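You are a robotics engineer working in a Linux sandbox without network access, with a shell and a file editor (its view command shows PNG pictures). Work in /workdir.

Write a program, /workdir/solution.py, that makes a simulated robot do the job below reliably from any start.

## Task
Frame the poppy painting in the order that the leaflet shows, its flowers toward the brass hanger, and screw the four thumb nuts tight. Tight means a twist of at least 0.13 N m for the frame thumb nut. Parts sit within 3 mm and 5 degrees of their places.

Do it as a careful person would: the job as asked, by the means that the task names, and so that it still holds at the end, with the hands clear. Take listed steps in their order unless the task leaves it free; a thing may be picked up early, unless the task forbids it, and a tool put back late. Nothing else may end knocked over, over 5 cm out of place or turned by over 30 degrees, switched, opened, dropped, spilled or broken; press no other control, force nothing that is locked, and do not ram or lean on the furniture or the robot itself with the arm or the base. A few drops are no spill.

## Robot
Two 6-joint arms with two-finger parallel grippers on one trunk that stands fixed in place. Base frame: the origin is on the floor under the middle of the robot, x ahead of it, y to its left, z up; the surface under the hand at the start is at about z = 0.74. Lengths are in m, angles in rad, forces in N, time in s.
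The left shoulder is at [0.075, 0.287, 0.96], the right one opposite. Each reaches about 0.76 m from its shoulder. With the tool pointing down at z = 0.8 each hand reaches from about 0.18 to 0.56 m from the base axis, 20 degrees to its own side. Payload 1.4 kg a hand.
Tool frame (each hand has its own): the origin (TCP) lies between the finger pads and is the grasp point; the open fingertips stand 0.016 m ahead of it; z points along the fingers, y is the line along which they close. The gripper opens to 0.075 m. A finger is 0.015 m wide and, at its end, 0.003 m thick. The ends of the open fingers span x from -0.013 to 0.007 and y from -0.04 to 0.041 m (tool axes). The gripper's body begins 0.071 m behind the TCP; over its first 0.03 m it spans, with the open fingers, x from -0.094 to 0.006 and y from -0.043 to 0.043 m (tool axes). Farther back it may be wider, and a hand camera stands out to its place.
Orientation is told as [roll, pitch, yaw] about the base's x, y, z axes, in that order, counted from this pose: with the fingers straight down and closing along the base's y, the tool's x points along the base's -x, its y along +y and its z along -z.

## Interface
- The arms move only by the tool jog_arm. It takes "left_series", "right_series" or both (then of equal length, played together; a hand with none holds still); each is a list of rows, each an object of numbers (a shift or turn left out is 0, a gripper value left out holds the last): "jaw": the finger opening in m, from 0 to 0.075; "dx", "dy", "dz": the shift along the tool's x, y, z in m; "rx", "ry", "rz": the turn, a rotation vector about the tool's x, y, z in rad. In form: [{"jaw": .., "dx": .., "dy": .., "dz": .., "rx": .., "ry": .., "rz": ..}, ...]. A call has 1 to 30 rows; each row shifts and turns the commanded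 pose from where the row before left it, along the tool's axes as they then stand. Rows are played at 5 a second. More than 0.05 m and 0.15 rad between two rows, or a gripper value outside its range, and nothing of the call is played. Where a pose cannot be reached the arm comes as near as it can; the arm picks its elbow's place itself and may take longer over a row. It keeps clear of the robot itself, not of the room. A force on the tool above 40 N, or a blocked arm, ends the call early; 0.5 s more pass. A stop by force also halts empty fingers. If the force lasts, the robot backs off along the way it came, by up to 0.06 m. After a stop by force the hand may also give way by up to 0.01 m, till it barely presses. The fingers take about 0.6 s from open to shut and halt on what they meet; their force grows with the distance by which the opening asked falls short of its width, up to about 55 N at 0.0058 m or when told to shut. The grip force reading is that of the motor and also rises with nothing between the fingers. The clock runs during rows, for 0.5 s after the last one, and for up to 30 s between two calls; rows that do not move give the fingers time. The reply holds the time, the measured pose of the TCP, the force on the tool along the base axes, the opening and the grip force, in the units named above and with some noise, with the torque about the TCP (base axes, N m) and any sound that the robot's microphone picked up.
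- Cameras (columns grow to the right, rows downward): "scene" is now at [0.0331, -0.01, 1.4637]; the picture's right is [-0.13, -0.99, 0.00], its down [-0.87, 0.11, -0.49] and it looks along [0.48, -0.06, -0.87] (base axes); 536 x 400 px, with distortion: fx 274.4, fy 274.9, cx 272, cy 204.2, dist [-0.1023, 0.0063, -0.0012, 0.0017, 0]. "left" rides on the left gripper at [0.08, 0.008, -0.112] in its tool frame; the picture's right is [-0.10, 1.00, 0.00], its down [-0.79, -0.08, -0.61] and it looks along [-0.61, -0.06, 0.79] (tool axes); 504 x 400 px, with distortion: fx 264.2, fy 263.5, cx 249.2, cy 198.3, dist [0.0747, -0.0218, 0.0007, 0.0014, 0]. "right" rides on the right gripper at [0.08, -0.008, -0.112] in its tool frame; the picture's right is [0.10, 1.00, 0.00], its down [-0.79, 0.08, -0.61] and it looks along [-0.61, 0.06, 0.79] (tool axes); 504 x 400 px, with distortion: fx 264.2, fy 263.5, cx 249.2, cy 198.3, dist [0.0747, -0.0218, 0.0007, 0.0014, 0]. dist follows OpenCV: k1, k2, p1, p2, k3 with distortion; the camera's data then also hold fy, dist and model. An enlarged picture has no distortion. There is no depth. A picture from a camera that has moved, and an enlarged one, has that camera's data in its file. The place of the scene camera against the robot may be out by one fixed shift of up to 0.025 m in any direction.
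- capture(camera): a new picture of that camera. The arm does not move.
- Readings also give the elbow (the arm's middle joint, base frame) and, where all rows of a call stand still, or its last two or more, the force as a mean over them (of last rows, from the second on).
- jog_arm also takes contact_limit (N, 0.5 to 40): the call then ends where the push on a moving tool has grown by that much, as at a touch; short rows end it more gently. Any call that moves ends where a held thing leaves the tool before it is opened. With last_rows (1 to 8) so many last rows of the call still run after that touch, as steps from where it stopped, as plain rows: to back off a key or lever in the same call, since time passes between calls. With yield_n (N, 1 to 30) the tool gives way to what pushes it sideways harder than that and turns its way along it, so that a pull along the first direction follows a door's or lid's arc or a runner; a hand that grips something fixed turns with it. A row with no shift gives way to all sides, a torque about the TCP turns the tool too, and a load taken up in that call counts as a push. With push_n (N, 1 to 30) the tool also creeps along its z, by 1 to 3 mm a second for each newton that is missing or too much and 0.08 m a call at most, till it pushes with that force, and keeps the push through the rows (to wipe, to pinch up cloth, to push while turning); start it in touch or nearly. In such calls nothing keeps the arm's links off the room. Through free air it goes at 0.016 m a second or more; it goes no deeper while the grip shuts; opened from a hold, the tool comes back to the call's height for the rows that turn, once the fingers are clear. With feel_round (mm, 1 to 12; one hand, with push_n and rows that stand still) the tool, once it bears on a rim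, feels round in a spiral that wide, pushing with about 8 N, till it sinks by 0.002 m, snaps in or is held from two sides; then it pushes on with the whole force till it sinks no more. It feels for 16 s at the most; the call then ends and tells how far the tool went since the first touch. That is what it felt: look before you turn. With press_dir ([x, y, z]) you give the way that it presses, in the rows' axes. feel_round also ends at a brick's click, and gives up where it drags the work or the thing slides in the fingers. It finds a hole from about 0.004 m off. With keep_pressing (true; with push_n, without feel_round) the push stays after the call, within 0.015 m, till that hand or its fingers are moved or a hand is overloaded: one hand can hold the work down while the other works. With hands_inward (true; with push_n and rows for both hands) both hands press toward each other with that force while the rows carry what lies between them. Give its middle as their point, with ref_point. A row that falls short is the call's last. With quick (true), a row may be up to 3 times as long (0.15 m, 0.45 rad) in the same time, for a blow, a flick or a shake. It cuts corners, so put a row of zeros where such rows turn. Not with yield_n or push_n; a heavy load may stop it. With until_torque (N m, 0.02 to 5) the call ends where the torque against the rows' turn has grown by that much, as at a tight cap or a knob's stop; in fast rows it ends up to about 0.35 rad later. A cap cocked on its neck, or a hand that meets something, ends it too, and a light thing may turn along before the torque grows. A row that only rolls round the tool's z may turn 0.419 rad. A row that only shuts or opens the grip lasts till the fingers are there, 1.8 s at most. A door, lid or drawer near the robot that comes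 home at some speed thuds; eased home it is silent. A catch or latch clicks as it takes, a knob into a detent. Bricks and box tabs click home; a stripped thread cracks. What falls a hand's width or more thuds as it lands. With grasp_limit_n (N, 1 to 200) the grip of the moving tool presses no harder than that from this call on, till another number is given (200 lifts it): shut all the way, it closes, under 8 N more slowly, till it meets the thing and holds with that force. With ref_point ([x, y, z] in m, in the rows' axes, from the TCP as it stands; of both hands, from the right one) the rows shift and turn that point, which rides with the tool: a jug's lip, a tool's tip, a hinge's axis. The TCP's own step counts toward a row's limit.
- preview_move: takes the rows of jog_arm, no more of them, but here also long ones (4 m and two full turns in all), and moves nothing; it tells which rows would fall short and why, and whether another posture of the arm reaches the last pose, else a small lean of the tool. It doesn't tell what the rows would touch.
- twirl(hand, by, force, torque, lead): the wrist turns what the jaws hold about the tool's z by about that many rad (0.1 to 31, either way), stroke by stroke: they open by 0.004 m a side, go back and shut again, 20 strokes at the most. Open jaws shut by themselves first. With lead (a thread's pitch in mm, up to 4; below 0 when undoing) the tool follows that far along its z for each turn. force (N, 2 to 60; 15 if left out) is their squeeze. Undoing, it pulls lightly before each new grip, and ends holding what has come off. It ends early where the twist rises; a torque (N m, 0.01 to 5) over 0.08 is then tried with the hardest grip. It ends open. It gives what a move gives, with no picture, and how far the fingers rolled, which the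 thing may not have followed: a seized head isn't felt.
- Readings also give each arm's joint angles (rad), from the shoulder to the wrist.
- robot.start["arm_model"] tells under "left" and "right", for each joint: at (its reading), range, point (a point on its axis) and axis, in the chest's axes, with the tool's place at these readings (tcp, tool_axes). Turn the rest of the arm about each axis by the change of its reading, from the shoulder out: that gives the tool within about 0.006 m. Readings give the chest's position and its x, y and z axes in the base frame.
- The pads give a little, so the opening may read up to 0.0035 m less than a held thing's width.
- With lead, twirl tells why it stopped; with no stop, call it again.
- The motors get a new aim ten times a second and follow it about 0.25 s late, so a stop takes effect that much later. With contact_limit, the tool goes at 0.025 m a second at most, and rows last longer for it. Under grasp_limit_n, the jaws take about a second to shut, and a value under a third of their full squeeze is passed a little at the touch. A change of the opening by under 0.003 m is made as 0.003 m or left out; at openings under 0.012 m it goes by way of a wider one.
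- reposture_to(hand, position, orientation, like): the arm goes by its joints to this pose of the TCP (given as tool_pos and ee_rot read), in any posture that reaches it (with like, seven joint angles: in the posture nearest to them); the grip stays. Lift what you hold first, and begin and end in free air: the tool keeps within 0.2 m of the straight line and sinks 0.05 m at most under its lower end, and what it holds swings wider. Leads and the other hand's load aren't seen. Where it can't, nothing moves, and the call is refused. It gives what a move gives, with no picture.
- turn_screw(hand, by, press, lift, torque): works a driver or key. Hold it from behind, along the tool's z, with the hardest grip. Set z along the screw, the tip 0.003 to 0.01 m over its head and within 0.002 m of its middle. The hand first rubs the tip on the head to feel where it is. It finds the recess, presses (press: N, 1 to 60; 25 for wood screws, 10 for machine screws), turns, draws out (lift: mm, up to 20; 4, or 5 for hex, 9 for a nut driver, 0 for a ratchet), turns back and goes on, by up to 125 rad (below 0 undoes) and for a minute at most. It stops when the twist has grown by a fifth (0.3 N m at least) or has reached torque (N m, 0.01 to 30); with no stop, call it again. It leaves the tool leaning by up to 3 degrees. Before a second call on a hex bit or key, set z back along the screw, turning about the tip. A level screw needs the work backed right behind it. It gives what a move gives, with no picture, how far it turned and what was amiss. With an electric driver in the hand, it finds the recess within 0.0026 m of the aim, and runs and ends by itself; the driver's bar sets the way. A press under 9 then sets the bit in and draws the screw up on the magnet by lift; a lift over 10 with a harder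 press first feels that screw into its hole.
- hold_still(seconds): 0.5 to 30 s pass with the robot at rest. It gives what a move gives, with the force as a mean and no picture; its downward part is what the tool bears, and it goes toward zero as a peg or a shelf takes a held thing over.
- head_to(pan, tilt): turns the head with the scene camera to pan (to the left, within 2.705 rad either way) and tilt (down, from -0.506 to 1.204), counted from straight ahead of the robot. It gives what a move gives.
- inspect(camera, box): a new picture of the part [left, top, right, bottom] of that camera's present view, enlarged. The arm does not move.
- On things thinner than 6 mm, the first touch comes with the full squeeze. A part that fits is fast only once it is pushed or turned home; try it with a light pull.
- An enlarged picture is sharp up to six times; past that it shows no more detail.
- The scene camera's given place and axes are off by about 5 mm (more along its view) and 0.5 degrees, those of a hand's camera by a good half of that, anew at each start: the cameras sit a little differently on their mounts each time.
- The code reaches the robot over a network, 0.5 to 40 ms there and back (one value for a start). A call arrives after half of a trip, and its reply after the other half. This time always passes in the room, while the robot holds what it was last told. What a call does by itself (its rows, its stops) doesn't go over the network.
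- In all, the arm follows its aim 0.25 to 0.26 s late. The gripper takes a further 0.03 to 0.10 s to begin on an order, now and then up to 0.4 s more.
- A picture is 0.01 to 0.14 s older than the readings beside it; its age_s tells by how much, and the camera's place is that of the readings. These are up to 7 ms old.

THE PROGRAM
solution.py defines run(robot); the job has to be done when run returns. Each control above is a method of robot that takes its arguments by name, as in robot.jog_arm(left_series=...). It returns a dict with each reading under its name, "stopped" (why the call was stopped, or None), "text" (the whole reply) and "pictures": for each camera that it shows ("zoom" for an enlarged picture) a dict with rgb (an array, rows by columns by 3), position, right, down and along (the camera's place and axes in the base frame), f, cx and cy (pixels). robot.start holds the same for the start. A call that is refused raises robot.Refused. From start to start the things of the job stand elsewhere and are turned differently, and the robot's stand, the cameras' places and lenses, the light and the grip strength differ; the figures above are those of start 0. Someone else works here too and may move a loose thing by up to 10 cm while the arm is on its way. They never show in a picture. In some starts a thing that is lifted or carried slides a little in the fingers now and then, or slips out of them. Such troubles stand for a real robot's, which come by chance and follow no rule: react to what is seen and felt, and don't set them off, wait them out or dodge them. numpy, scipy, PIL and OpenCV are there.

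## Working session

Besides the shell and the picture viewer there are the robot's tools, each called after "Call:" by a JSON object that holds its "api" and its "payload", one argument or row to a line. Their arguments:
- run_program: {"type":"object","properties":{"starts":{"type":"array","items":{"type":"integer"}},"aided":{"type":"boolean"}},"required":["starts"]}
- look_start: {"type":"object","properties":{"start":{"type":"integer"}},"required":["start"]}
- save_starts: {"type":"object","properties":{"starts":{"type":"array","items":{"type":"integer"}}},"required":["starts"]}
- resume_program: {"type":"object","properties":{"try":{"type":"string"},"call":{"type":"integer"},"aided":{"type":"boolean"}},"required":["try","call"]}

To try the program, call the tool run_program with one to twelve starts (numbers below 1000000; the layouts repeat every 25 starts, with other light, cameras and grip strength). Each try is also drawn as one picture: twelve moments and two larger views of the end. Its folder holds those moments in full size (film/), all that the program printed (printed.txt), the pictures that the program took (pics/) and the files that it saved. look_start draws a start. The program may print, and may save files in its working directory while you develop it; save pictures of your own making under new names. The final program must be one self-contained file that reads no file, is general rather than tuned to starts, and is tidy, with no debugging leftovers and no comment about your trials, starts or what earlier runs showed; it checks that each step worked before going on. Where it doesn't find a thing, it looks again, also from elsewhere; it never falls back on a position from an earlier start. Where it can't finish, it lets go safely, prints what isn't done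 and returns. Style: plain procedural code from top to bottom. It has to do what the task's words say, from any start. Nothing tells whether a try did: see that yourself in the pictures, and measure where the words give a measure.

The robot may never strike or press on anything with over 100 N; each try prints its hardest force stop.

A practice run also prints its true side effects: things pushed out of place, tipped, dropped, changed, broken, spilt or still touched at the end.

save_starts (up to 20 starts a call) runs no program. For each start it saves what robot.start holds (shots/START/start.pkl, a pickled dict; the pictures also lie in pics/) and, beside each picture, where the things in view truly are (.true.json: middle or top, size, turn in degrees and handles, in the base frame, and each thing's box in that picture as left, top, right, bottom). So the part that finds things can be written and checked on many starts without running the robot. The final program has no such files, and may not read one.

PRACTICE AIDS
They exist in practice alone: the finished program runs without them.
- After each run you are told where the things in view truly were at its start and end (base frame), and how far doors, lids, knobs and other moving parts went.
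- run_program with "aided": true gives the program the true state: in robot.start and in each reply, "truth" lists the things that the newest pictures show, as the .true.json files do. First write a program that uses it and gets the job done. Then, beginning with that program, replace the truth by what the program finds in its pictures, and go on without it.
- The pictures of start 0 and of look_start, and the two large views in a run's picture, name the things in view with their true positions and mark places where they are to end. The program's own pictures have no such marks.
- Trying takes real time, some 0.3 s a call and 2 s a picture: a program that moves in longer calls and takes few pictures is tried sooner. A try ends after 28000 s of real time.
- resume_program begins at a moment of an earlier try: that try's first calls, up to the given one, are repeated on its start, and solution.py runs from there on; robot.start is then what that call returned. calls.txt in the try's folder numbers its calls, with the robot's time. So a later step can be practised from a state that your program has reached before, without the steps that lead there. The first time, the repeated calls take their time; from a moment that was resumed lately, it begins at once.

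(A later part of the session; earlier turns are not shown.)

```bash
cd /workdir/dev && cat ctl.py
```

```text
# ---------------------------------------------------------------- where the hands truly are
# The readings come from the motors. Each arm's joint offsets, sag and the shift of its base are learnt
# from what its camera sees of the parts.

W = SimpleNamespace()
PLAY = np.radians(0.2)
RUN_UP = np.array([0.022, 0.014, 0.018, 0.018, 0.018, 0.018])
MODEL_MEAN = np.r_[np.zeros(6), 0.002, 0.002, 0.003, 0.003, np.zeros(5), PLAY]
MODEL_SPREAD = np.r_[0.01, 0.02, 0.02, 0.05, 0.04, 0.05, 0.001, 0.002, 0.01, 0.01, 0.015, 0.015, 0.008, 0.005, 0.005, 0.001]
FINGERTIP = np.array([0.004, 0.0022, 0.0168])
OPEN = 0.075


class Setback(Exception):
    """A step did not work. It may be tried again after a new look at the table."""


def new_arm(reply, hand):
    q, whole = np.delete(reply[hand + '_joint angles'], 2), view_of(reply['pictures'][hand])
    return SimpleNamespace(q=q, aim=q.copy(), goal=q.copy(), way=np.zeros(6), bias=np.zeros(6), slack=0.0, jaw=OPEN,
                           twist=0.0, model=MODEL_MEAN.copy(), notes=[], fix=np.eye(4), whole=whole,
                           camera=inv(read_pose(reply, hand)) @ whole['T'], load=None, taken=None, parked=False)


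def note_readings(reply):
    for hand, arm in W.arms.items():
        q = np.delete(reply[hand + '_joint angles'], 2)
        J = jacobian(hand, q) * np.array([1, 1, 1, 0.3, 0.3, 0.3])[:, None]
        miss = gap(forward(hand, q), read_pose(reply, hand)) * [1, 1, 1, 0.3, 0.3, 0.3]
        q = q + np.linalg.solve(J.T @ J + 0.003 * np.eye(6), J.T @ miss)
        arm.q, arm.jaw, arm.twist = q, reply[hand + '_gripper_width'], reply[hand + '_moment'][2]
    return reply


def weight_torques(hand, q):
    T, points, axes = chain(hand, q)
    weights = [((points[1] + points[2]) / 2, 12, 1), ((points[2] + points[3]) / 2, 10, 2), (points[4], 7, 3),
               (apply(T, [-0.03, 0, -0.1]), 7, 4)]
    torque = np.zeros(6)
    for place, weight, last in weights:
        arms = place - points[:last + 1]
        torque[:last + 1] += weight * (arms[:, 0] * axes[:last + 1, 1] - arms[:, 1] * axes[:last + 1, 0])
    return torque


def joint_errors(hand, q, slack, model):
    return model[:6] + np.r_[model[15] * slack, model[6:10] * weight_torques(hand, q)[1:5], 0]


def lag(hand, q):
    """How far friction holds each sliding joint behind its aim."""
    return np.array([0.0045, 0.002 + 0.0012 * abs(weight_torques(hand, q)[1]), 0.0068, 0.0085, 0.0083, 0.0077])


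def base_error(hand, model):
    return about(shoulder(hand), turn([model[13], model[14], 0]), model[10:13])


def modelled(hand, q, slack, model):
    return base_error(hand, model) @ forward(hand, q + joint_errors(hand, q, slack, model))


def tool(hand):
    """The best knowledge of the tool's true pose."""
    arm = W.arms[hand]
    return arm.fix @ modelled(hand, arm.q, arm.slack, arm.model)


def joints_for(hand, T, slack=0.0):
    """The readings at which the tool truly has this pose, and their margin to the limits."""
    arm = W.arms[hand]
    true, margin = inverse(hand, inv(arm.fix @ base_error(hand, arm.model)) @ T)
    q = true - joint_errors(hand, true - arm.model[:6], slack, arm.model)
    return q, min(margin, (q - LIMITS[:, 0]).min(), (LIMITS[:, 1] - q).min(), 0.5 * (q[2] - FORE_BEND - 0.05))


def learn(hand, seen, covariance):
    """Take in a sighting of the tool's true pose, with its covariance about the TCP."""
    arm = W.arms[hand]
    floor = np.diag(np.array([0.0007] * 3 + [0.002] * 3) ** 2)
    note = (arm.q.copy(), arm.slack, seen, np.linalg.cholesky(np.linalg.inv(covariance + floor)).T)
    if len(arm.notes) < 24:
        arm.notes.append(note)

        def misses(x):
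            model = MODEL_MEAN + x * MODEL_SPREAD
            return np.concatenate([x] + [w @ gap(modelled(hand, q, slack, model), T) for q, slack, T, w in arm.notes])

        fit = least_squares(misses, (arm.model - MODEL_MEAN) / MODEL_SPREAD, loss='soft_l1', f_scale=2.5, max_nfev=4)
        arm.model = MODEL_MEAN + fit.x * MODEL_SPREAD


# ---------------------------------------------------------------- looking with the hands

def finger_mask(view, T, jaw):
    """The part of a hand camera's picture that the gripper covers."""
    mask = np.zeros(view['rgb'].shape[:2], np.uint8)
    solids = [[[x, y, z] for x in (0.008, -0.09) for y in (-0.062, 0.062) for z in (-0.066, -0.1)]]
    for s in (1, -1):
        slices = [(0.0185, -0.005, 0.004), (-0.01, -0.018, 0.0115), (-0.05, -0.05, 0.03), (-0.071, -0.085, 0.03)]
        rings = [[[x, s * (jaw / 2 + y), z] for x in (back, 0.006) for y in (-0.001, thick)] for z, back, thick in slices]
        solids += [a + b for a, b in zip(rings, rings[1:])]
    for solid in solids:
        corners = np.clip(project(view, apply(T, solid)), -4000, 4000)
        cv2.fillConvexPoly(mask, cv2.convexHull(corners.astype(np.int32)), 1)
    return cv2.dilate(mask, np.ones((3, 3))).astype(np.float32)


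def hand_view(hand, picture):
    arm, T = W.arms[hand], tool(hand)
    view = dict(view_of(picture), T=T @ arm.camera)
    view['blind'] = finger_mask(view, T, arm.jaw)
    return view


def capture(hand):
    return hand_view(hand, W.robot.capture(camera=hand)['pictures'][hand])


def enlarge(camera, points, margin=0.0):
    """An enlarged picture of the part of a camera's view that holds the points."""
    view = W.scene if camera == 'scene' else dict(W.arms[camera].whole, T=tool(camera) @ W.arms[camera].camera)
    uv, size = project(view, points), np.array(view['rgb'].shape[1::-1])
    low, high = np.clip(uv.min(0), 0, size), np.clip(uv.max(0), 0, size)
    half = size * np.clip(((high - low) / size).max() * (0.5 + margin), 1 / 12, 0.5)
    middle = np.clip((low + high) / 2, half, size - half)
    sides = [int(a) for a in np.r_[middle - half, middle + half]]
    picture = W.robot.inspect(camera=camera, box=sides)['pictures']['zoom']
    return dict(view_of(picture), T=view['T']) if camera == 'scene' else hand_view(camera, picture)


def find_fingertips(hand, views):
    """Correct the camera's place on the hand by where the open fingertips stand in its pictures."""
    arm = W.arms[hand]
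    view = dict(views[0], T=arm.camera, rgb=np.max([v['rgb'] for v in views], 0))
    across, along = np.meshgrid(np.arange(0.024, 0.056, 0.0002), np.arange(0.034, -0.014, -0.0002))
    A, b = np.eye(3) * 0.005, np.zeros(3)
    for s in (1, -1):
        plane = np.stack([np.full_like(across, FINGERTIP[0]), s * across, along], -1)
        light = sample(view['rgb'], project(view, plane))[..., 0] ** GAMMA
        dark = np.percentile(light, 4)
        limit = dark + 0.15 * (np.median(light) - dark)
        for _ in range(2):
            labels = cv2.connectedComponents((light < limit).astype(np.uint8))[1]
            finger = labels == np.bincount(labels[-1][labels[-1] > 0], minlength=1).argmax()
            top = np.nonzero(finger.any(1))[0].min()
            middle = across[top:top + 12][finger[top:top + 12]].mean()
            beyond = np.hypot(across - middle, along - along[top, 0] - 0.003) < 0.0015
            limit = (dark + light[beyond].mean()) / 2 if beyond.any() else limit
        seen = np.array([FINGERTIP[0], s * middle, along[top, 0]])
        miss = FINGERTIP * [1, s, 1] + [0, s * arm.jaw / 2, 0] - seen
        ray = (seen - arm.camera[:3, 3]) / norm(seen - arm.camera[:3, 3])
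        A, b = A + np.eye(3) - np.outer(ray, ray), b + miss - ray * (ray @ miss)
    shift = np.linalg.solve(A, b)
    trail('tips', hand, shift * 1000)
    if norm(shift) < 0.012:
        arm.camera = shifted(arm.camera, shift)
    return norm(shift) < 0.012


def scenery(but=()):
    return [thing for name, thing in W.parts.items() if name not in but]


def carry_loads():
    for hand, arm in W.arms.items():
        if arm.load:
            W.parts[arm.load[0]]['T'] = tool(hand) @ arm.load[1]


def locate(hand, views, names=None, wide=0.0, study=False, level=False):
    """Find the hand's true pose from the named parts in its pictures. Returns whether they were seen."""
    arm = W.arms[hand]
    carry_loads()
    held = [a.load[0] for a in W.arms.values() if a.load]
    names = [n for n in names or W.parts if n not in held and W.parts[n]['kind'] != 'rest']
    movers, others = [W.parts[n] for n in names], scenery(names)
    T = tool(hand)
    views = [dict(view, T=T @ arm.camera) for view in views]
    eye = views[0]['T']

    def shift_hand(motion):
        for view in views:
            view['T'] = inv(motion) @ view['T']
        if arm.load:
            W.parts[arm.load[0]]['T'] = inv(motion) @ W.parts[arm.load[0]]['T']
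        return inv(motion) @ T

    if wide:
        turns = lattice((0, 1), (0, 1), (0, 1), (wide, 0.013), (wide, 0.013), (wide * 0.8, 0.03))
        turns[:, 3:] = turns[:, 3:] @ eye[:3, :3].T
        T = shift_hand(best_motion(views[0], movers, others, eye[:3, 3], turns, 3)[0])
        motion = align(views[:1], movers, others, T[:3, 3], [0.02] * 3 + [0.05] * 3, (14, 10, 6))[0]
        T = shift_hand(motion)
    spread = [0.003, 0.003] + [1e-5] * 4 if level else [0.003] * 3 + [0.02 if wide else 0.006] * 3
    if len(views) > 1:
        T = shift_hand(align(views[:1], movers, others, T[:3, 3], spread, (7, 4))[0])
    motion, share, count, covariance = align(views, movers, others, T[:3, 3], spread, (7, 4, 3, 2))
    T = shift_hand(motion)
    seen = share > 0.5 and count > 30
    trail('locate', hand, share=share, count=count, off=gap(tool(hand), T) * 1000, views=views, things=(movers, others))
    if seen:
        if study:
            learn(hand, T, covariance)
        arm.fix = T @ inv(modelled(hand, arm.q, arm.slack, arm.model))
    carry_loads()
    return seen


# ---------------------------------------------------------------- moving

def row_between(A, B):
    D = inv(A) @ B
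    return dict(zip(('dx', 'dy', 'dz', 'rx', 'ry', 'rz'), np.r_[D[:3, 3], turn_of(D[:3, :3])].tolist()))


def play(hand, aims, jaw=None, **options):
    """Send the arm through joint aims, one row each. Returns why it was stopped, or None."""
    arm = W.arms[hand]
    for first in range(0, len(aims), 30):
        chunk = [arm.aim] + list(aims[first:first + 30])
        poses = [forward(hand, q) for q in chunk]
        rows = [row_between(a, b) for a, b in zip(poses, poses[1:])]
        if jaw is not None:
            for row, width in zip(rows, np.broadcast_to(jaw, len(aims))[first:]):
                row['jaw'] = float(width)
        reply = note_readings(W.robot.jog_arm(**{hand + '_series': rows}, **options))
        arm.aim, arm.parked = chunk[-1], False
        if reply['stopped']:
            trail('stopped', hand, why=reply['stopped'])
            arm.aim, arm.goal, arm.way, arm.bias = arm.q.copy(), arm.q.copy(), np.zeros(6), np.zeros(6)
            break
    carry_loads()
    if arm.load and 'left the tool' in (reply['stopped'] or ''):
        name, arm.load = arm.load[0], None
        raise Setback(f'the {name} slipped out of the fingers')
    return reply['stopped']


def follow(hand, path, jaw=None, **options):
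    """Lead the joints along a path of readings, each aimed ahead by what its friction holds it back."""
    arm = W.arms[hand]
    aims, mark = [], arm.goal.copy()
    longest = np.array([0.045, 0.135]) * (2.9 if options.get('quick') else 1)
    for q in path:
        moving = (q - mark) * arm.way > 0
        moving |= np.abs(q - mark) > 0.003
        arm.way, mark = np.where(moving, np.sign(q - mark), arm.way), np.where(moving, q, mark)
        aim, last = mark + arm.bias + lag(hand, mark) * arm.way, aims[-1] if aims else arm.aim
        step = gap(forward(hand, last), forward(hand, aim))
        count = int((norm(step.reshape(2, 3), axis=1) / longest).max()) + 1
        aims += [last + (aim - last) * (k + 1) / count for k in range(count)]
    arm.goal, arm.slack = mark, -arm.way[0]
    if np.ndim(jaw):
        jaw = np.interp(np.linspace(0, 1, len(aims)), np.linspace(0, 1, len(jaw)), jaw)
    return play(hand, aims, jaw, **options)


def take_up_miss(hand, share=1.0):
    """In free air, what the joints fell short by is added to their later aims."""
    arm = W.arms[hand]
    arm.bias = np.clip(arm.bias + share * (arm.goal - arm.q), -0.04, 0.04)
    arm.goal = arm.aim - arm.bias - lag(hand, arm.goal) * arm.way


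def intended(hand):
    arm = W.arms[hand]
    return arm.fix @ modelled(hand, arm.goal, arm.slack, arm.model)


def through(hand, poses, jaw=None, **options):
    """Move the tool through true poses, one row each."""
    arm = W.arms[hand]
    path, slack, last = [], arm.slack, arm.goal
    for T in poses:
        q = joints_for(hand, T, slack)[0]
        if abs(q[0] - last[0]) > 0.003:
            slack, last = -np.sign(q[0] - last[0]), q
            q = joints_for(hand, T, slack)[0]
        path.append(q)
    return follow(hand, path, jaw, **options)


def steps(A, B, step):
    d = gap(A, B)
    count = int(max(norm(d[:3]) / step, norm(d[3:]) / (4 * step))) + 1
    return [blend(A, B, (k + 1) / count) for k in range(count)]


def line(hand, T, step=0.02, jaw=None, **options):
    """Move the tool straight to a true pose."""
    return through(hand, steps(intended(hand), T, step), jaw, **options)


def miss_of(hand, T, point=(0, 0, 0)):
    now = tool(hand)
    return np.r_[apply(T, point) - apply(now, point), gap(now, T)[3:]]


def settle(hand, goal, back, near_enough, look=None, tries=5):
    """Come to goal() from the side of back, look, and come again with a better aim until near_enough().

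    Every joint arrives sliding, and the same way each time, which makes the arrival repeatable.
    """
    arm = W.arms[hand]
    stroke = joints_for(hand, goal())[0] - joints_for(hand, shifted(goal(), back))[0]
    way = np.where(np.abs(stroke) > 0.002, np.sign(stroke), np.where(arm.way < 0, -1.0, 1.0))
    run_up = np.maximum(RUN_UP - np.abs(stroke), 0) * way
    q = joints_for(hand, goal(), -way[0])[0]
    for attempt in range(tries):
        path = [q - s * stroke for s in (0.5, 1.0) if attempt]
        path += [q - stroke - s * run_up for s in (1.0, 1.0, 0.6, 0.3, 0.0)]
        count = 4 + int(norm(back) / 0.008)
        if follow(hand, path + [q - stroke * (1 - (k + 1) / count) ** 1.4 for k in range(count)]):
            return False
        if look:
            look()
        done = near_enough()
        if done:
            break
        q = q + (0.6 if attempt else 1.0) * (joints_for(hand, goal(), -way[0])[0] - arm.q)
    take_up_miss(hand)
    return done


def set_jaw(hand, width, rows=2, **options):
    return play(hand, [W.arms[hand].aim] * rows, width, **options)


def swing(hand, q, jaw=None, pace=0.035):
    """Go to these readings by the joints."""
    arm = W.arms[hand]
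    poses = [forward(hand, arm.goal + (q - arm.goal) * s) for s in np.linspace(0, 1, 9)]
    length = sum(max(norm(gap(a, b)[:3]), 0.33 * norm(gap(a, b)[3:])) for a, b in zip(poses, poses[1:]))
    count = int(length / pace) + 2
    ease = np.arange(1, count + 1) / count
    stop = follow(hand, [arm.goal + (q - arm.goal) * s for s in 0.6 * ease + 0.4 * ease ** 2 * (3 - 2 * ease)], jaw)
    take_up_miss(hand, 0.6)
    return stop
```

```bash
cd /workdir/dev && cat plan.py act.py
```

```text
# ---------------------------------------------------------------- what the hands can reach

TIP = 0.0168
FINGER = np.array([[-0.046, -0.093, 0.025], [-0.033, -0.053, 0.019], [-0.0135, -0.033, 0.011], [0.005, -0.016, 0.006],
                   [TIP, -0.005, 0.0035]])
LAYERS = ['painting', 'red', 'cream', 'gilt', 'pane', 'frame']
SEAT = {'painting': 0.008, 'red': 0.011, 'cream': 0.014, 'gilt': 0.017, 'pane': 0.020, 'frame': WALL_H}
OVERLAP, PINCH_JAW = 0.012, 0.026
DIPS, TILTS = np.radians([28, 33, 38, 44, 50]), np.radians([14, 18, 22, 27, 33])
RELEASES = np.array(list(itertools.product(DIPS[2:], (0.008, 0.013))))


def hand_points(jaw):
    """Points on the surface of the fingers, the gripper's body, its camera and the wrist, in tool axes."""
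    points = []
    for z in np.r_[np.arange(TIP, -0.01, -0.005), -0.016, -0.024, -0.033, -0.046]:
        back, thick = (np.interp(z, FINGER[:, 0], FINGER[:, k]) for k in (1, 2))
        points += itertools.product(np.linspace(back, 0.006, 2 + int(-back / 0.012)),
                                    [s * (jaw / 2 + y) for s in (1, -1) for y in (0, thick)], [z])
    half = max(0.045, 0.032 + jaw / 2)
    points += itertools.product(np.linspace(-0.094, 0.008, 6), np.linspace(-half, half, 3), (-0.055, -0.072, -0.09))
    points += itertools.product((0.066, 0.094), (-0.022, 0, 0.022), (-0.104, -0.132))
    points += [(-0.044 + 0.033 * np.cos(a), 0.033 * np.sin(a), z) for a in np.arange(8) * np.pi / 4
               for z in (-0.12, -0.15, -0.18, -0.21)]
    return np.array(points)


def solids(thing):
    """Low and high corners of boxes that enclose a part."""
    if thing['kind'] == 'pane':
        return np.array([[-SHEET_X, -SHEET_Y, 0, SHEET_X, SHEET_Y, THICK['pane']]])
    rods = [[x - r, y - r, z0, x + r, y + r, z1 + 0.002] for x, y, r, z0, z1, _ in thing['rods']]
    return np.array(list(thing['blocks'][:, :6]) + rods)


def distance(X, things, far=0.02):
    """How far points are from the nearest of the things, up to a limit."""
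    flat_X = X.reshape(-1, 3)
    d = np.full(len(flat_X), far)
    for thing in things:
        boxes = solids(thing)
        low, high = boxes[:, :3].min(0), boxes[:, 3:].max(0)
        corners = apply(thing['T'], list(itertools.product(*zip(low, high))))
        near = np.nonzero(flat_X[:, 2] < corners[:, 2].max() + far)[0]
        near = near[((flat_X[near, :2] > corners.min(0)[:2] - far) & (flat_X[near, :2] < corners.max(0)[:2] + far)).all(1)]
        P = apply(inv(thing['T']), flat_X[near])
        for b in boxes:
            outside = np.maximum(b[:3] - P, P - b[3:])
            d[near] = np.minimum(d[near], norm(np.maximum(outside, 0), axis=1) + np.minimum(outside.max(1), 0))
    return d.reshape(X.shape[:-1])


def clearance(poses, jaw, things):
    """The room round the hand at each pose. The farther a point is from the fingertips, the more it needs."""
    points = hand_points(jaw)
    X = points @ np.swapaxes(poses[..., :3, :3], -1, -2) + poses[..., None, :3, 3]
    above_table = np.where(points[:, 2] > 0.004, 0.002, 0) + X[..., 2] - TABLE
    return (np.minimum(distance(X, things), above_table) - 0.025 * (TIP - points[:, 2])).min(-1)


def ease(hand, stages):
    """How well candidates can be carried out, from 1 (easily) down to 0 and below (not at all).

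    Each stage holds the candidates' tool poses, the jaws' opening and the things to keep clear of.
    """
    score = np.ones(np.broadcast_shapes(*[poses.shape[:-2] for poses, _, _ in stages]))
    model = W.arms[hand].model
    for poses, _, _ in stages:
        q, margin = inverse(hand, inv(base_error(hand, model)) @ poses)
        margin = np.minimum(margin, np.minimum(q - model[:6] - LIMITS[:, 0], LIMITS[:, 1] - q + model[:6]).min(-1))
        score = np.minimum(score, (margin - 0.06) / 0.25)
    for poses, jaw, things in stages:
        able = score > 0
        if things is not None and able.any():
            room = clearance(np.broadcast_to(poses, score.shape + (4, 4))[able], jaw, things)
            score[able] = np.minimum(score[able], room / 0.002)
    return score


def edge_frame(side, half_x=SHEET_X, half_y=SHEET_Y):
    """The middle of one of a part's four lower edges, with x pointing inward."""
    return pose(R=rz(side * np.pi / 2)) @ pose([-(half_x, half_y)[side % 2], 0, 0])


def half_length(side):
    return (SHEET_X, SHEET_Y)[side % 2]


def border_grips(kind):
    """Ways to take a part by its border from above: tool poses in the part's axes, with width and awkwardness."""
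    grips = []
    size, spots, low = (FRAME_X, FRAME_Y), (0.0, -0.007, 0.007), 0.002
    if kind == 'back':
        widths, spots, low = (WALL_W, WALL_W), (-0.036, 0.036), 0.011
    elif kind == 'frame':
        widths, spots = (FRAME_X - WINDOW_X, FRAME_Y - WINDOW_Y), (0.0, -0.025, 0.025)
    else:
        widths, size, low = BORDER[kind], (SHEET_X, SHEET_Y), -0.0025
    for side, way, lean, spot in itertools.product(range(4), (1, -1), np.radians([-20, -5, 10, 20, 30, 38, 45]), spots):
        R, width = tool_axes(way * np.pi / 2, lean), widths[side % 2]
        tips = np.array([[x, 0, TIP] for x in (-0.005, 0.006)]) @ R.T
        G = pose([width / 2, spot - tips[:, 1].mean(), low - tips[:, 2].min()], R)
        grips.append(SimpleNamespace(T=edge_frame(side, *size) @ G, side=side, width=width,
                                     cost=0.3 * abs(lean - 0.2) + 3 * abs(spot) + 0.03 * (side % 2 == 0)))
    return grips


def tipped(side, tilt, roll=0.0):
    """A sheet raised at one side, and rolled, about a corner of its opposite edge."""
    corner = edge_frame(side) @ pose([2 * half_length(side), -np.sign(roll) * half_length(side + 1), 0])
    return corner @ pose(R=spin(0, roll) @ spin(1, tilt)) @ inv(corner)


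def under_edge(grip, dip, jaw, tilt=0.0):
    """An open pinch, turned down by dip, whose lower finger bears the edge of a sheet that is tipped by tilt."""
    edge = edge_frame(grip.side)
    raised = (tipped(grip.side, tilt) @ edge)[:3, 3] - edge[:3, 3]
    return shifted(edge @ pose(R=spin(1, dip)) @ pose([0, 0, max(jaw / 2 - grip.G[2, 3], 0)]) @ grip.G, raised)


def scoop(grip, dip, back=0.0):
    """The open pinch with its lower fingertip just over the table, under the edge of a sheet on its rest."""
    T = under_edge(grip, dip, PINCH_JAW)
    low = apply(T, hand_points(PINCH_JAW)[:8])[:, 2].min()
    return shifted(T, UP * min(0.0015 - REST_H - low, 0) - back * edge_frame(grip.side)[:3, 0])


def letting_go(kind, side, high):
    """The tilt at which a sheet's edge, and the fingertip under it, is so high over the wall."""
    return np.arcsin((WALL_H + high - SEAT[kind]) / (2 * half_length(side)))


@functools.lru_cache
def pinch_grips(kind):
    """Ways to take a sheet by its faces. G is the tool's pose in the axes of the edge that is held.

    With each go the poses, in the sheet's axes, to scoop it up, to carry it tipped and to let go of it.
    """
    grips = []
    for side, top, slant, spot in itertools.product(range(4), (1, -1), np.arange(-4, 5) * 0.2, np.arange(-2, 3) * 0.0125):
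        R = rz(slant) @ np.array([[0, 0, 1], [top, 0, 0], [0, top, 0]])
        G = pose([OVERLAP, spot, THICK[kind] / 2] - TIP * R[:, 2], R)
        grip = SimpleNamespace(T=edge_frame(side) @ G, G=G, side=side, cost=0.4 * abs(slant) + 8 * abs(spot))
        grip.scoops = [scoop(grip, dip) for dip in DIPS]
        grip.carries = [tipped(side, tilt) @ grip.T for tilt in TILTS]
        grip.releases = [under_edge(grip, dip, 0.02, letting_go(kind, side, high)) for dip, high in RELEASES]
        grips.append(grip)
    return grips


def best_of(score, choices, cost):
    best = (score - cost).argmax(1)
    return score[np.arange(len(score)), best], choices[best]


def pinch_picks(hand, grips, T, things):
    """For each grip, the ease of picking a sheet up, the dip to scoop with and the tilt to close at."""
    low, high = T @ np.array([g.scoops for g in grips]), T @ np.array([g.carries for g in grips])
    out = shifted(low, -0.018 * (T @ np.array([edge_frame(g.side) for g in grips]))[:, None, :3, 0])
    a, dips = best_of(ease(hand, [(low, PINCH_JAW, things), (out, PINCH_JAW, things), (shifted(out, 0.04 * UP), 0, None)]),
                      DIPS, 0.4 * DIPS)
    b, tilts = best_of(ease(hand, [(high, 0.006, things), (shifted(high, 0.04 * UP), 0, None)]), TILTS, 0.4 * TILTS)
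    return np.minimum(a, b), dips, tilts


def pinch_places(hand, grips, seat, things):
    """For each grip, the ease of laying a sheet in, the tilt to come in at, and the dip and height to let go with."""
    low, high = seat @ np.array([g.releases for g in grips]), seat @ np.array([g.carries for g in grips])
    a, ends = best_of(ease(hand, [(low, 0.02, things), (low @ pose([0, 0, -0.025]), 0, None)]), RELEASES,
                      0.4 * np.abs(RELEASES[:, 0] - 0.78) + 40 * RELEASES[:, 1])
    b, tilts = best_of(ease(hand, [(shifted(high, -0.003 * UP), 0.013, things), (shifted(high, 0.04 * UP), 0, None)]),
                       TILTS, 0.4 * TILTS)
    return np.minimum(a, b), tilts, *ends.T


def border_picks(hand, grips, T, things):
    score = np.zeros(len(grips))
    for width in {g.width for g in grips}:
        some = np.array([g.width == width for g in grips])
        G = T @ np.array([g.T for g in grips])[some]
        score[some] = ease(hand, [(G, width + 0.009, things), (shifted(G, 0.05 * UP), 0, None)])
    return (score,)


def pushes(side, spot, start):
    """Shut fingers in a gap of the wall, start outside the pocket: tool poses in the back's axes, and their awkwardness."""
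    z = np.arange(TIP, -0.006, -0.001)
    back, thick = (np.interp(z, FINGER[:, 0], FINGER[:, k]) for k in (1, 2))
    tips = np.vstack([np.column_stack([x + 0 * z, s * thick, z]) for x in (back, 0.006) for s in (1, -1)])
    poses, costs = [], []
    for heading, lean in itertools.product(np.arange(24) * np.pi / 12, (0.0, 0.2, 0.4, 0.6, 0.75)):
        R = tool_axes(heading, lean)
        X = tips @ R.T
        height = X[:, 2] - X[:, 2].min()
        lead = X[height < 0.006][X[height < 0.006, 0].argmax()]
        poses.append(pose([-start - lead[0], spot - X[height < 0.006, 1].mean(), WALL_H - 0.004 - X[:, 2].min()], R))
        costs.append(100 * (lead[0] - X[height < 0.002, 0].max()) + 0.2 * abs(lean - 0.3))
    return edge_frame(side) @ np.array(poses), np.array(costs)


# ---------------------------------------------------------------- going about

PARK = {'left': pose([0.21, 0.35, 1.0], tool_axes(0.3, 0.25)), 'right': pose([0.19, -0.47, 1.0], tool_axes(-0.9, 0.25))}


def obstacles(but=()):
    return scenery(but) + W.room


def corners_of(name):
    boxes = solids(W.parts[name])
    return np.array(list(itertools.product(*zip(boxes[:, :3].min(0), boxes[:, 3:].max(0)))))


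def place_of(name):
    return W.parts[name]['T'][:3, 3]


def bearing(hand, point):
    return np.arctan2(*(point - shoulder(hand))[1::-1])


def reach_to(hand, points):
    return norm((points - shoulder(hand))[..., :2], axis=-1)


def travel(hand, T, jaw=None):
    """Swing by the joints to a pose, raised on the way as far as hand and load need to pass over things."""
    arm = W.arms[hand]
    start = arm.goal.copy()
    arm.fix = np.eye(4)
    end = joints_for(hand, T)[0]
    rough = [forward(hand, start + (end - start) * s) for s in np.linspace(0, 1, 9)]
    length = sum(max(norm(gap(a, b)[:3]), 0.33 * norm(gap(a, b)[3:])) for a, b in zip(rough, rough[1:]))
    share = np.linspace(0, 1, int(length / (0.025 if arm.load else 0.035)) + 4)
    eased = 0.5 * share + 0.5 * share ** 2 * (3 - 2 * share)
    poses = np.array([modelled(hand, start + (end - start) * s, 0, arm.model) for s in eased])
    points, things = hand_points(arm.jaw), obstacles(arm.load[:1] if arm.load else ())
    if arm.load:
        low, high = corners_of(arm.load[0])[[0, -1]]
        spread = np.stack(np.meshgrid(*[np.linspace(a, b, n) for a, b, n in zip(low, high, (11, 9, 2))]), -1)
        points = np.vstack([points, apply(arm.load[1], spread.reshape(-1, 3))])
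    X = points @ np.swapaxes(poses[:, :3, :3], 1, 2) + poses[:, None, :3, 3]
    lifts = np.arange(0, 0.16, 0.015)
    room = np.array([np.minimum(distance(X + lift * UP, things), X[..., 2] + lift - TABLE - 0.015).min(1) for lift in lifts])
    wanted = np.minimum(0.018, np.interp(share, [0, 0.25, 0.75, 1], [room[0, 0], 0.018, 0.018, room[0, -1]]))
    lift = lifts[np.minimum(room - wanted + 0.001, 0).argmax(0)]
    lift = np.array([(lift - 0.015 * np.abs(np.arange(len(lift)) - k)).max() for k in range(len(lift))])
    path = [joints_for(hand, shifted(P, up * UP))[0] for P, up in zip(poses, lift)]
    path += [joints_for(hand, shifted(T, up * UP))[0] for up in np.arange(lift[-1] - 0.015, -0.001, -0.015)]
    trail('travel', hand, T[:3, 3] * 1000, lift=lift.max(), room=(room - wanted).max(0).min(), margin=joints_for(hand, T)[1])
    if follow(hand, path, jaw):
        raise Setback(f'the {hand} arm was stopped on its way')
    take_up_miss(hand, 0.6)


def rise(hand, height, step=0.012):
    line(hand, shifted(intended(hand), height * UP), step)


def park(hand):
    """Take a hand out of the scene camera's way. One that holds something only turns aside."""
    arm, T = W.arms[hand], tool(hand)
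    if arm.load:
        aside = about(shoulder(hand), rz(-0.5 * (hand == 'right') - bearing(hand, T[:3, 3])), max(0.86 - T[2, 3], 0) * UP)
        travel(hand, aside @ T)
    elif not arm.parked:
        travel(hand, PARK[hand], OPEN)
        arm.parked = True


def use(hand):
    park('left' if hand == 'right' else 'right')
    W.last = hand


def hand_views(hand, views):
    return [dict(view, T=tool(hand) @ W.arms[hand].camera) for view in views]


def fit_part(thing, views, others, spread, reaches, pivot=(0, 0, 0)):
    """Lay a part's outline on the pictures. spread holds how far it may move along and about its own axes.

    Returns its pose, the share of the outline that was found and the number of points found.
    """
    axes = np.kron(np.eye(2), thing['T'][:3, :3])
    covariance = axes @ np.diag(np.maximum(spread, 1e-5) ** 2) @ axes.T
    motion, share, count, _ = align(views, [thing], others, apply(thing['T'], pivot), covariance, reaches)
    return motion @ thing['T'], share, count


def refit(name, views, spread, reaches=(8, 5, 3, 2), pivot=(0, 0, 0)):
    """Correct a part's pose by the pictures. Returns whether they show it."""
    thing = W.parts[name]
    T, share, count = fit_part(thing, views, scenery([name]), spread, reaches, pivot)
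    trail('refit', name, gap(thing['T'], T) * 1000, share=share, count=count, views=views, things=([dict(thing, T=T)], scenery([name])))
    if share > 0.4 and count > 20:
        thing['T'] = T
    return share > 0.4 and count > 20


def sight(hand, name):
    """Look with a hand's camera, and make the hand's pose agree with a part's."""
    view = capture(hand)
    locate(hand, [view], [name])
    return hand_views(hand, [view])[0]


def first_sight(hand, name):
    """After a journey, find the hand's pose among all parts and make sure that this one is still there."""
    view = capture(hand)
    locate(hand, [view], wide=0.06, study=True)
    refit(name, hand_views(hand, [view]), [0.005, 0.005, 0, 0, 0, 0.04], (12, 8, 5, 3))
    if not (locate(hand, [view], [name]) or locate(hand, [view], [name], wide=0.04)):
        raise Setback(f'the {name} is not where it was')
    return hand_views(hand, [view])[0]


def hold(hand, name):
    W.arms[hand].load = (name, inv(tool(hand)) @ W.parts[name]['T'])


def grasp(hand, width, force):
    """Shut the fingers on something of this width."""
    arm = W.arms[hand]
    set_jaw(hand, 0.0, 6, grasp_limit_n=force)
    arm.taken = tool(hand)
    trail('jaw', arm.jaw, width, _T['last'][hand + '_grip_force'])
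    if not -0.004 < arm.jaw - width < 0.003:
        raise Setback('the fingers did not close on the part')


def grip_border(hand, name, T, width, force):
    """Come down over a border, to the tool pose T in the part's axes, and take hold of it."""
    def over(height=0.014):
        return shifted(W.parts[name]['T'] @ T, height * UP)

    use(hand)
    travel(hand, over(0.045), width + 0.01)
    first_sight(hand, name)
    settle(hand, over, 0.02 * UP, lambda: norm(miss_of(hand, over())[:2]) < 0.002, lambda: sight(hand, name), 3)
    line(hand, over(0), 0.004)
    trail('at grip', miss_of(hand, over(0)) * 1000)
    grasp(hand, width, force)
    hold(hand, name)
```

```bash
cd /workdir/dev && cat find.py shove.py
```

```text
# ---------------------------------------------------------------- finding the parts on the table

CELL = 0.002
GRID = np.stack(np.meshgrid(np.arange(0.13, 0.9, CELL), np.arange(-0.66, 0.62, CELL), indexing='ij'), -1)


def from_above(views, z):
    """The table seen from above at a height: the log of each cell's colour over the bare table's."""
    X = np.dstack([GRID, np.full(GRID.shape[:2], z)])
    image, best = np.zeros(X.shape, np.float32), np.zeros(X.shape[:2])
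    for view in views:
        uv, size = project(view, X), np.array(view['rgb'].shape[1::-1])
        merit = view['f'][0] * np.clip(np.minimum(uv, size - 1 - uv).min(-1), 0, 30)
        colour = np.log(sample(cv2.GaussianBlur(view['rgb'], (0, 0), 0.6), uv) + 4)
        both = (merit > 0) & (best > 0) & (image[..., 1] > 4.2)
        if both.any():
            colour += np.median((image - colour)[both], 0)
        image, best = np.where((merit > best)[..., None], colour, image), np.maximum(best, merit)
    x, y = GRID[..., 0] - 0.5, GRID[..., 1]
    waves = np.stack([1 + 0 * x, x, y, x * x, x * y, y * y], -1)
    middle = (np.abs(x) < 0.25) & (np.abs(y) < 0.42)
    table = np.median(image[middle], 0)
    for limit in (0.25, 0.16, 0.12):
        change = image - table
        bare = (np.abs(change.mean(-1)) < limit) & (np.ptp(change, axis=-1) < limit) & (np.abs(y) < 0.55) & (x < 0.35)
        table = waves @ np.linalg.lstsq(waves[bare][::7], image[bare][::7], rcond=None)[0]
    return (image - table).astype(np.float32)


def evidence(image):
    """How much each cell looks like each material, from 0 to 1."""
    r, g, b = np.moveaxis(image, -1, 0)
    green = g - r - cv2.medianBlur(g - r, 5)
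    return {'red': ramp(r - g, 0.55, 0.85), 'yellow': ramp(g - b, 0.45, 0.8), 'blue': ramp(b - r, 0.8, 1.2),
            'white': ramp(b, -0.05, 0.15) * ramp(b - r, 0.05, 0.14),
            'walnut': ramp(-g, 0.45, 0.75) * ramp(r - g, 0.05, 0.2) * ramp(g - r, -0.8, -0.6),
            'green': ramp(green, 0.02, 0.1) * ramp(g - r, 0.02, 0.1)}


def cells_in(T, cells=GRID):
    """The sizes of the x and the y of cells, in a part's axes."""
    return np.moveaxis(np.abs((cells - T[:2, 3]) @ T[:2, :2]), -1, 0)


def pattern(kind, yaw):
    """Weights that sum a part's material where it should be, less where it should not."""
    half = int((0.03 if kind == 'nut' else 0.135) / CELL)
    x, y = cells_in(pose(R=rz(yaw)), (np.stack(np.mgrid[-half:half + 1, -half:half + 1], -1)) * CELL)
    large = kind in ('frame', 'back')
    depth = np.minimum((FRAME_X if large else SHEET_X) - x, (FRAME_Y if large else SHEET_Y) - y)
    width = {'frame': 0.028, 'back': WALL_W, 'pane': 0.003, 'painting': 0.02}.get(kind) or BORDER.get(kind, [1])[0]
    if kind == 'nut':
        depth = NUT_R - np.hypot(x, y)
    on = (depth > -0.001) & (depth < width)
    outside, inside = (depth < -0.004) & (depth > -0.012), (depth > width + 0.004) & (depth < width + 0.018)
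    if kind == 'back':
        gaps = (x < GAP_X) | (y < GAP_Y)
        on, inside = on & ~gaps, (depth > 0) & ((x < GAP_X - 0.005) | (y < GAP_Y - 0.005)) & (depth < width)
    if kind == 'painting':
        on, inside = depth > 0, inside & False
    return (on / on.sum() - 0.7 * outside / outside.sum() - 0.7 * inside / max(inside.sum(), 1)).astype(np.float32)


def covered(T, half_x, half_y):
    x, y = cells_in(T)
    return (x < half_x) & (y < half_y)


MATERIAL = {'frame': 'walnut', 'back': 'walnut', 'red': 'red', 'gilt': 'yellow', 'cream': 'white', 'painting': 'white',
            'pane': 'green', 'nut': 'yellow'}


def spot(kind, maps, z, allowed=True):
    """The pose at which a part's pattern fits best, and how well, from 0 to 1."""
    best = (0.0, pose())
    for yaw in [0.0] if kind == 'nut' else np.radians(np.arange(0, 180, 2 if kind == 'pane' else 4)):
        score = cv2.filter2D(maps[MATERIAL[kind]], -1, pattern(kind, yaw), borderType=cv2.BORDER_CONSTANT) * allowed
        k = np.unravel_index(score.argmax(), score.shape)
        if score[k] > best[0]:
            best = (score[k], flat(*GRID[k], z, yaw))
    return best


def upright(kind, T, maps, image):
    """The pose turned so that its y points to the hanger or the flowers, and how clearly that shows."""
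    if kind == 'back':
        tabs = [maps['yellow'][covered(T @ pose([0, s * (FRAME_Y + 0.014), 0]), 0.014, 0.014)].mean() for s in (1, -1)]
        lead = (tabs[0] - tabs[1]) / 0.15
    else:
        inside = covered(T, SHEET_X - 0.008, SHEET_Y - 0.008)
        r, g, b = (image[inside] - np.median(image[inside], 0)).T
        y = (GRID[inside] - T[:2, 3]) @ T[:2, 1]
        lead = np.subtract(*[np.average(y, weights=w + 1e-6) for w in (ramp(r - g, 0.2, 0.5), ramp(g - (r + b) / 2, 0.03, 0.1) * (g > r))]) / 0.008
    return T @ flat(0, 0, 0, np.pi * (lead < 0)), abs(lead)


def footprint(name, margin):
    low, high = corners_of(name)[[0, -1]]
    return covered(W.parts[name]['T'] @ pose((low + high) / 2), *(high - low)[:2] / 2 + margin)


def find_room(maps, free):
    """What the arms keep clear of: the robot's own stand, the side wall, the leaflet and other people's things."""
    widest = max(apply(W.parts[n]['T'], corners_of(n))[:, 1].max() for n in W.parts)
    room = [box(pose(), -0.3, 0.17, -0.43, 0.43, 0.7, 0.9), box(pose(), -0.3, 1, max(0.43, widest + 0.02), 1, 0.7, 1.5)]
    paper = cv2.morphologyEx(((maps['white'] > 0.5) & free).astype(np.uint8), cv2.MORPH_CLOSE, np.ones((9, 9)))
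    paper = cv2.morphologyEx(paper, cv2.MORPH_OPEN, np.ones((7, 45))) * (GRID[..., 0] > 0.5) * (np.abs(GRID[..., 1]) < 0.42)
    foot = np.where(paper, GRID[..., 0], 0.9).min(0)
    x, y = foot.min(), GRID[0, foot < foot.min() + 0.04, 1]
    room.append(box(pose([x - 0.003, 0, TABLE], ry(0.45)), 0, 0.1, y.min(), y.max(), 0, 0.3))
    free &= (GRID[..., 0] < x) | (GRID[..., 1] < y.min() - 0.01)
    count, labels = cv2.connectedComponents(cv2.dilate(((maps['red'] + maps['blue'] > 0.5) & free).astype(np.uint8), np.ones((3, 3))))
    for k in range(1, count):
        middle, size, angle = cv2.minAreaRect(GRID[labels == k].astype(np.float32))
        if min(size) > 0.018:
            a, b = np.array(size) / 2 + 0.02 * np.eye(2)[np.argmax(size)]
            room.append(box(flat(*middle, TABLE, np.radians(angle)), -a, a, -b, b, 0, 0.022))
    return room


def views_of(name, views):
    """The enlarged views that show most of a part."""
    X = apply(W.parts[name]['T'], corners_of(name))
    shown = np.array([in_view(view, project(view, X), 4).mean() for view in views])
    return [views[k] for k in np.argsort(-shown)[:1 if shown.max() == 1 else 3] if shown[k] > 0] or views


def level_scene(views):
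    """Correct the scene camera's height and tilt until the parts, by their apparent sizes, lie on the table."""
    middle, rows, heights = np.array([0.45, 0.0, TABLE]), list(np.diag([0.1, 0.25, 0.25])), [0.0] * 3
    for name in ['back'] + LAYERS:
        thing = W.parts[name]
        motion, share, _, _ = align(views_of(name, views), [thing], scenery([name]), thing['T'][:3, 3],
                                    [0.02, 0.02, 0.02, 1e-5, 1e-5, 0.04], (10, 6, 3, 2))
        place = (motion @ thing['T'])[:3, 3]
        rows.append(share * np.r_[1, place[:2] - middle[:2]])
        heights.append(share * (place[2] - thing['T'][2, 3]))
    up, slope_x, slope_y = np.linalg.lstsq(np.array(rows), heights, rcond=None)[0]
    trail('level', np.array(heights[3:]) * 1000, np.array([up, slope_x, slope_y]) * 1000)
    before, after = W.scene['T'], inv(about(middle, turn([slope_y, -slope_x, 0]), up * UP)) @ W.scene['T']
    for thing in scenery():
        uv = project(dict(W.scene, T=before), thing['T'][:3, 3])
        thing['T'] = pose(on_level(dict(W.scene, T=after), uv, thing['T'][2, 3]), thing['T'][:3, :3])
    for view in views + [W.scene]:
        view['T'] = after


def find_parts(views):
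    """Place the back, the layers and their rests. Returns the names of those that did not show."""
    image, missing = from_above([W.scene] + views, TABLE + REST_H + 0.003), []
    maps, free = evidence(image), GRID[..., 0] < 0.78
    for name in ('frame', 'back', 'red', 'gilt', 'cream', 'painting', 'pane'):
        score, T = spot(name, maps, TABLE + REST_H * (name in THICK), free)
        if name in ('back', 'painting'):
            T, lead = upright(name, T, maps, image)
            score *= lead > 0.5
        if score < (0.2 if name == 'pane' else 0.45):
            missing.append(name)
        W.parts[name] = part(name, T)
        free &= ~footprint(name, 0.03)
        trail('spot', name, T[:2, 3] * 1000, np.degrees(yaw_of(T)), score=score)
    for _ in range(0 if missing else 2):
        level_scene(views)
    for name in ['back'] + LAYERS:
        refit(name, views_of(name, views), [0.004, 0.004, 0, 0, 0, 0.03])
        if name in THICK:
            W.parts[name + ' rest'] = part('rest', shifted(W.parts[name]['T'], -REST_H * UP))
    return missing


def find_nuts(views, count):
    """Place the loose nuts, and what else stands about. Returns whether there are as many as expected."""
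    for name in [n for n in W.parts if W.parts[n]['kind'] == 'nut']:
        del W.parts[name]
    maps = evidence(from_above([W.scene] + views, TABLE + 0.009))
    free = ~np.any([footprint(n, 0.008) for n in W.parts if W.parts[n]['kind'] != 'rest'], 0)
    W.room = find_room(maps, free)
    for k in range(count):
        score, T = spot('nut', maps, TABLE, free)
        trail('spot nut', T[:2, 3] * 1000, score=score)
        if score < 0.4:
            return False
        W.parts[f'nut {k}'] = part('nut', T)
        free &= ~footprint(f'nut {k}', 0.008)
        refit(f'nut {k}', views_of(f'nut {k}', views), [0.003, 0.003, 0, 0, 0, 0], (5, 3, 2))
    return True


# ---------------------------------------------------------------- sliding the back to where the hands can work

SLIDE_STEP = np.array([0.0125, 0.0125, np.pi / 24])


def route(ending, judge):
    """The cheapest way to slide the back between the other things, as poses.

    ending gives a cost for stopping at each of many poses, and judge a further one for the best place at each turn.
    """
    B = W.parts['back']['T']
    axes = [np.arange(-16, 9), np.arange(-20, 21), np.arange(-24, 24)]
    x, y, yaw = np.moveaxis(np.stack(np.meshgrid(*axes, indexing='ij'), -1) * SLIDE_STEP + [*B[:2, 3], yaw_of(B)], -1, 0)
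    poses = pose(np.stack([x, y, TABLE + 0 * x], -1), spin(2, yaw))
    free = np.min([distance(np.dstack([GRID, np.full(GRID.shape[:2], TABLE + z)]), obstacles(['back']))
                   for z in (0.005, 0.0155)], 0).astype(np.float32)
    foot = np.vstack([lattice((0.5, 1 / 16), (0.5, 1 / 12)) * [2 * FRAME_X, 2 * FRAME_Y],
                      [[s * 0.012, FRAME_Y + 0.024] for s in (1, -1)]])
    room = np.zeros(x.shape)
    for k in range(x.shape[2]):
        cells = (poses[:, :, k, None, :2, 3] + foot @ poses[0, 0, k, :2, :2].T - GRID[0, 0]) / CELL
        room[:, :, k] = sample(free, cells[..., ::-1]).min(-1)
    nearest = np.minimum(*[reach_to(hand, poses[..., :3, 3]) for hand in SIDE])
    toll = 1 + 4 * (np.maximum(0.018 - room, 0) / 0.012) ** 3 + (np.maximum(nearest - 0.59, 0) / 0.015) ** 2
    index, links = np.arange(x.size).reshape(x.shape), []
    for move in itertools.product((-1, 0, 1), repeat=3):
        a, b = index[1:-1, 1:-1].ravel(), np.roll(index, move, (0, 1, 2))[1:-1, 1:-1].ravel()
        links.append([norm(move * SLIDE_STEP * [1, 1, 0.08]) * (toll.flat[a] + toll.flat[b]) / 2, a, b])
    weights, a, b = map(np.concatenate, zip(*links))
    cost, before = dijkstra(sparse.csr_matrix((weights, (a, b)), (x.size,) * 2), True, index[16, 20, 24], True)
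    cost = cost.reshape(x.shape) + ending(poses) + 0.03 * toll
    ends = [index[..., k].flat[cost[..., k].argmin()] for k in range(0, x.shape[2], 2)]
    path = [min(ends, key=lambda end: cost.flat[end] + judge(poses.reshape(-1, 4, 4)[end]))]
    while before[path[-1]] >= 0:
        path.append(before[path[-1]])
    path = np.column_stack([x.flat[path[::-1]], y.flat[path[::-1]], np.unwrap(yaw.flat[path[::-1]])])
    path[1:-1] = (path[:-2] + 2 * path[1:-1] + path[2:]) / 4
    return np.array([flat(px, py, TABLE, angle) for px, py, angle in path])


def longest_slide(path):
    """The hand and the grip that can follow a path farthest, and the number of its poses."""
    framed = 'frame' in W.laid
    grips = border_grips('frame' if framed else 'back')
    G = np.array([shifted(grip.T, WALL_H * framed * UP) for grip in grips])
    costs, best = np.array([grip.cost for grip in grips]), (-1, None, None, 0, 0)
    for hand in SIDE:
        poses = path @ G[:, None]
        score = ease(hand, [(poses, grips[0].width + 0.01, obstacles(['back'])), (shifted(poses, 0.04 * UP), 0, None)])
        score = np.minimum.accumulate(score, 1)
        merit = np.where(score > 0.1, np.arange(len(path)) + 2 * score - 2 * costs[:, None] + 0.5 * (hand == W.last), -1)
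        k, last = np.unravel_index(merit.argmax(), merit.shape)
        if merit[k, last] > best[0]:
            best = (merit[k, last], hand, G[k], grips[k].width, last + 1)
    return best[1:]


def slide_back(ending, judge):
    """Slide the back, empty or framed, in as many grips as it takes, to where the cost of ending is low."""
    for _ in range(5):
        path = route(ending, judge)
        hand, G, width, count = longest_slide(path)
        trail('SLIDE', hand, count, len(path), path[-1][:2, 3] * 1000, np.degrees(yaw_of(path[-1])))
        if count < 2:
            return
        grip_border(hand, 'back', G, width, 40)
        through(hand, [T for A, B in zip(path, path[1:count]) for T in steps(A @ G, B @ G, 0.012)])
        set_jaw(hand, width + 0.01, 3)
        W.arms[hand].load = None
        W.parts['back']['T'] = flat(*place_of('back')[:2], TABLE, yaw_of(W.parts['back']['T']))
        rise(hand, 0.05)
        first_sight(hand, 'back')
        true_pose('back')
        if count == len(path):
            return
```

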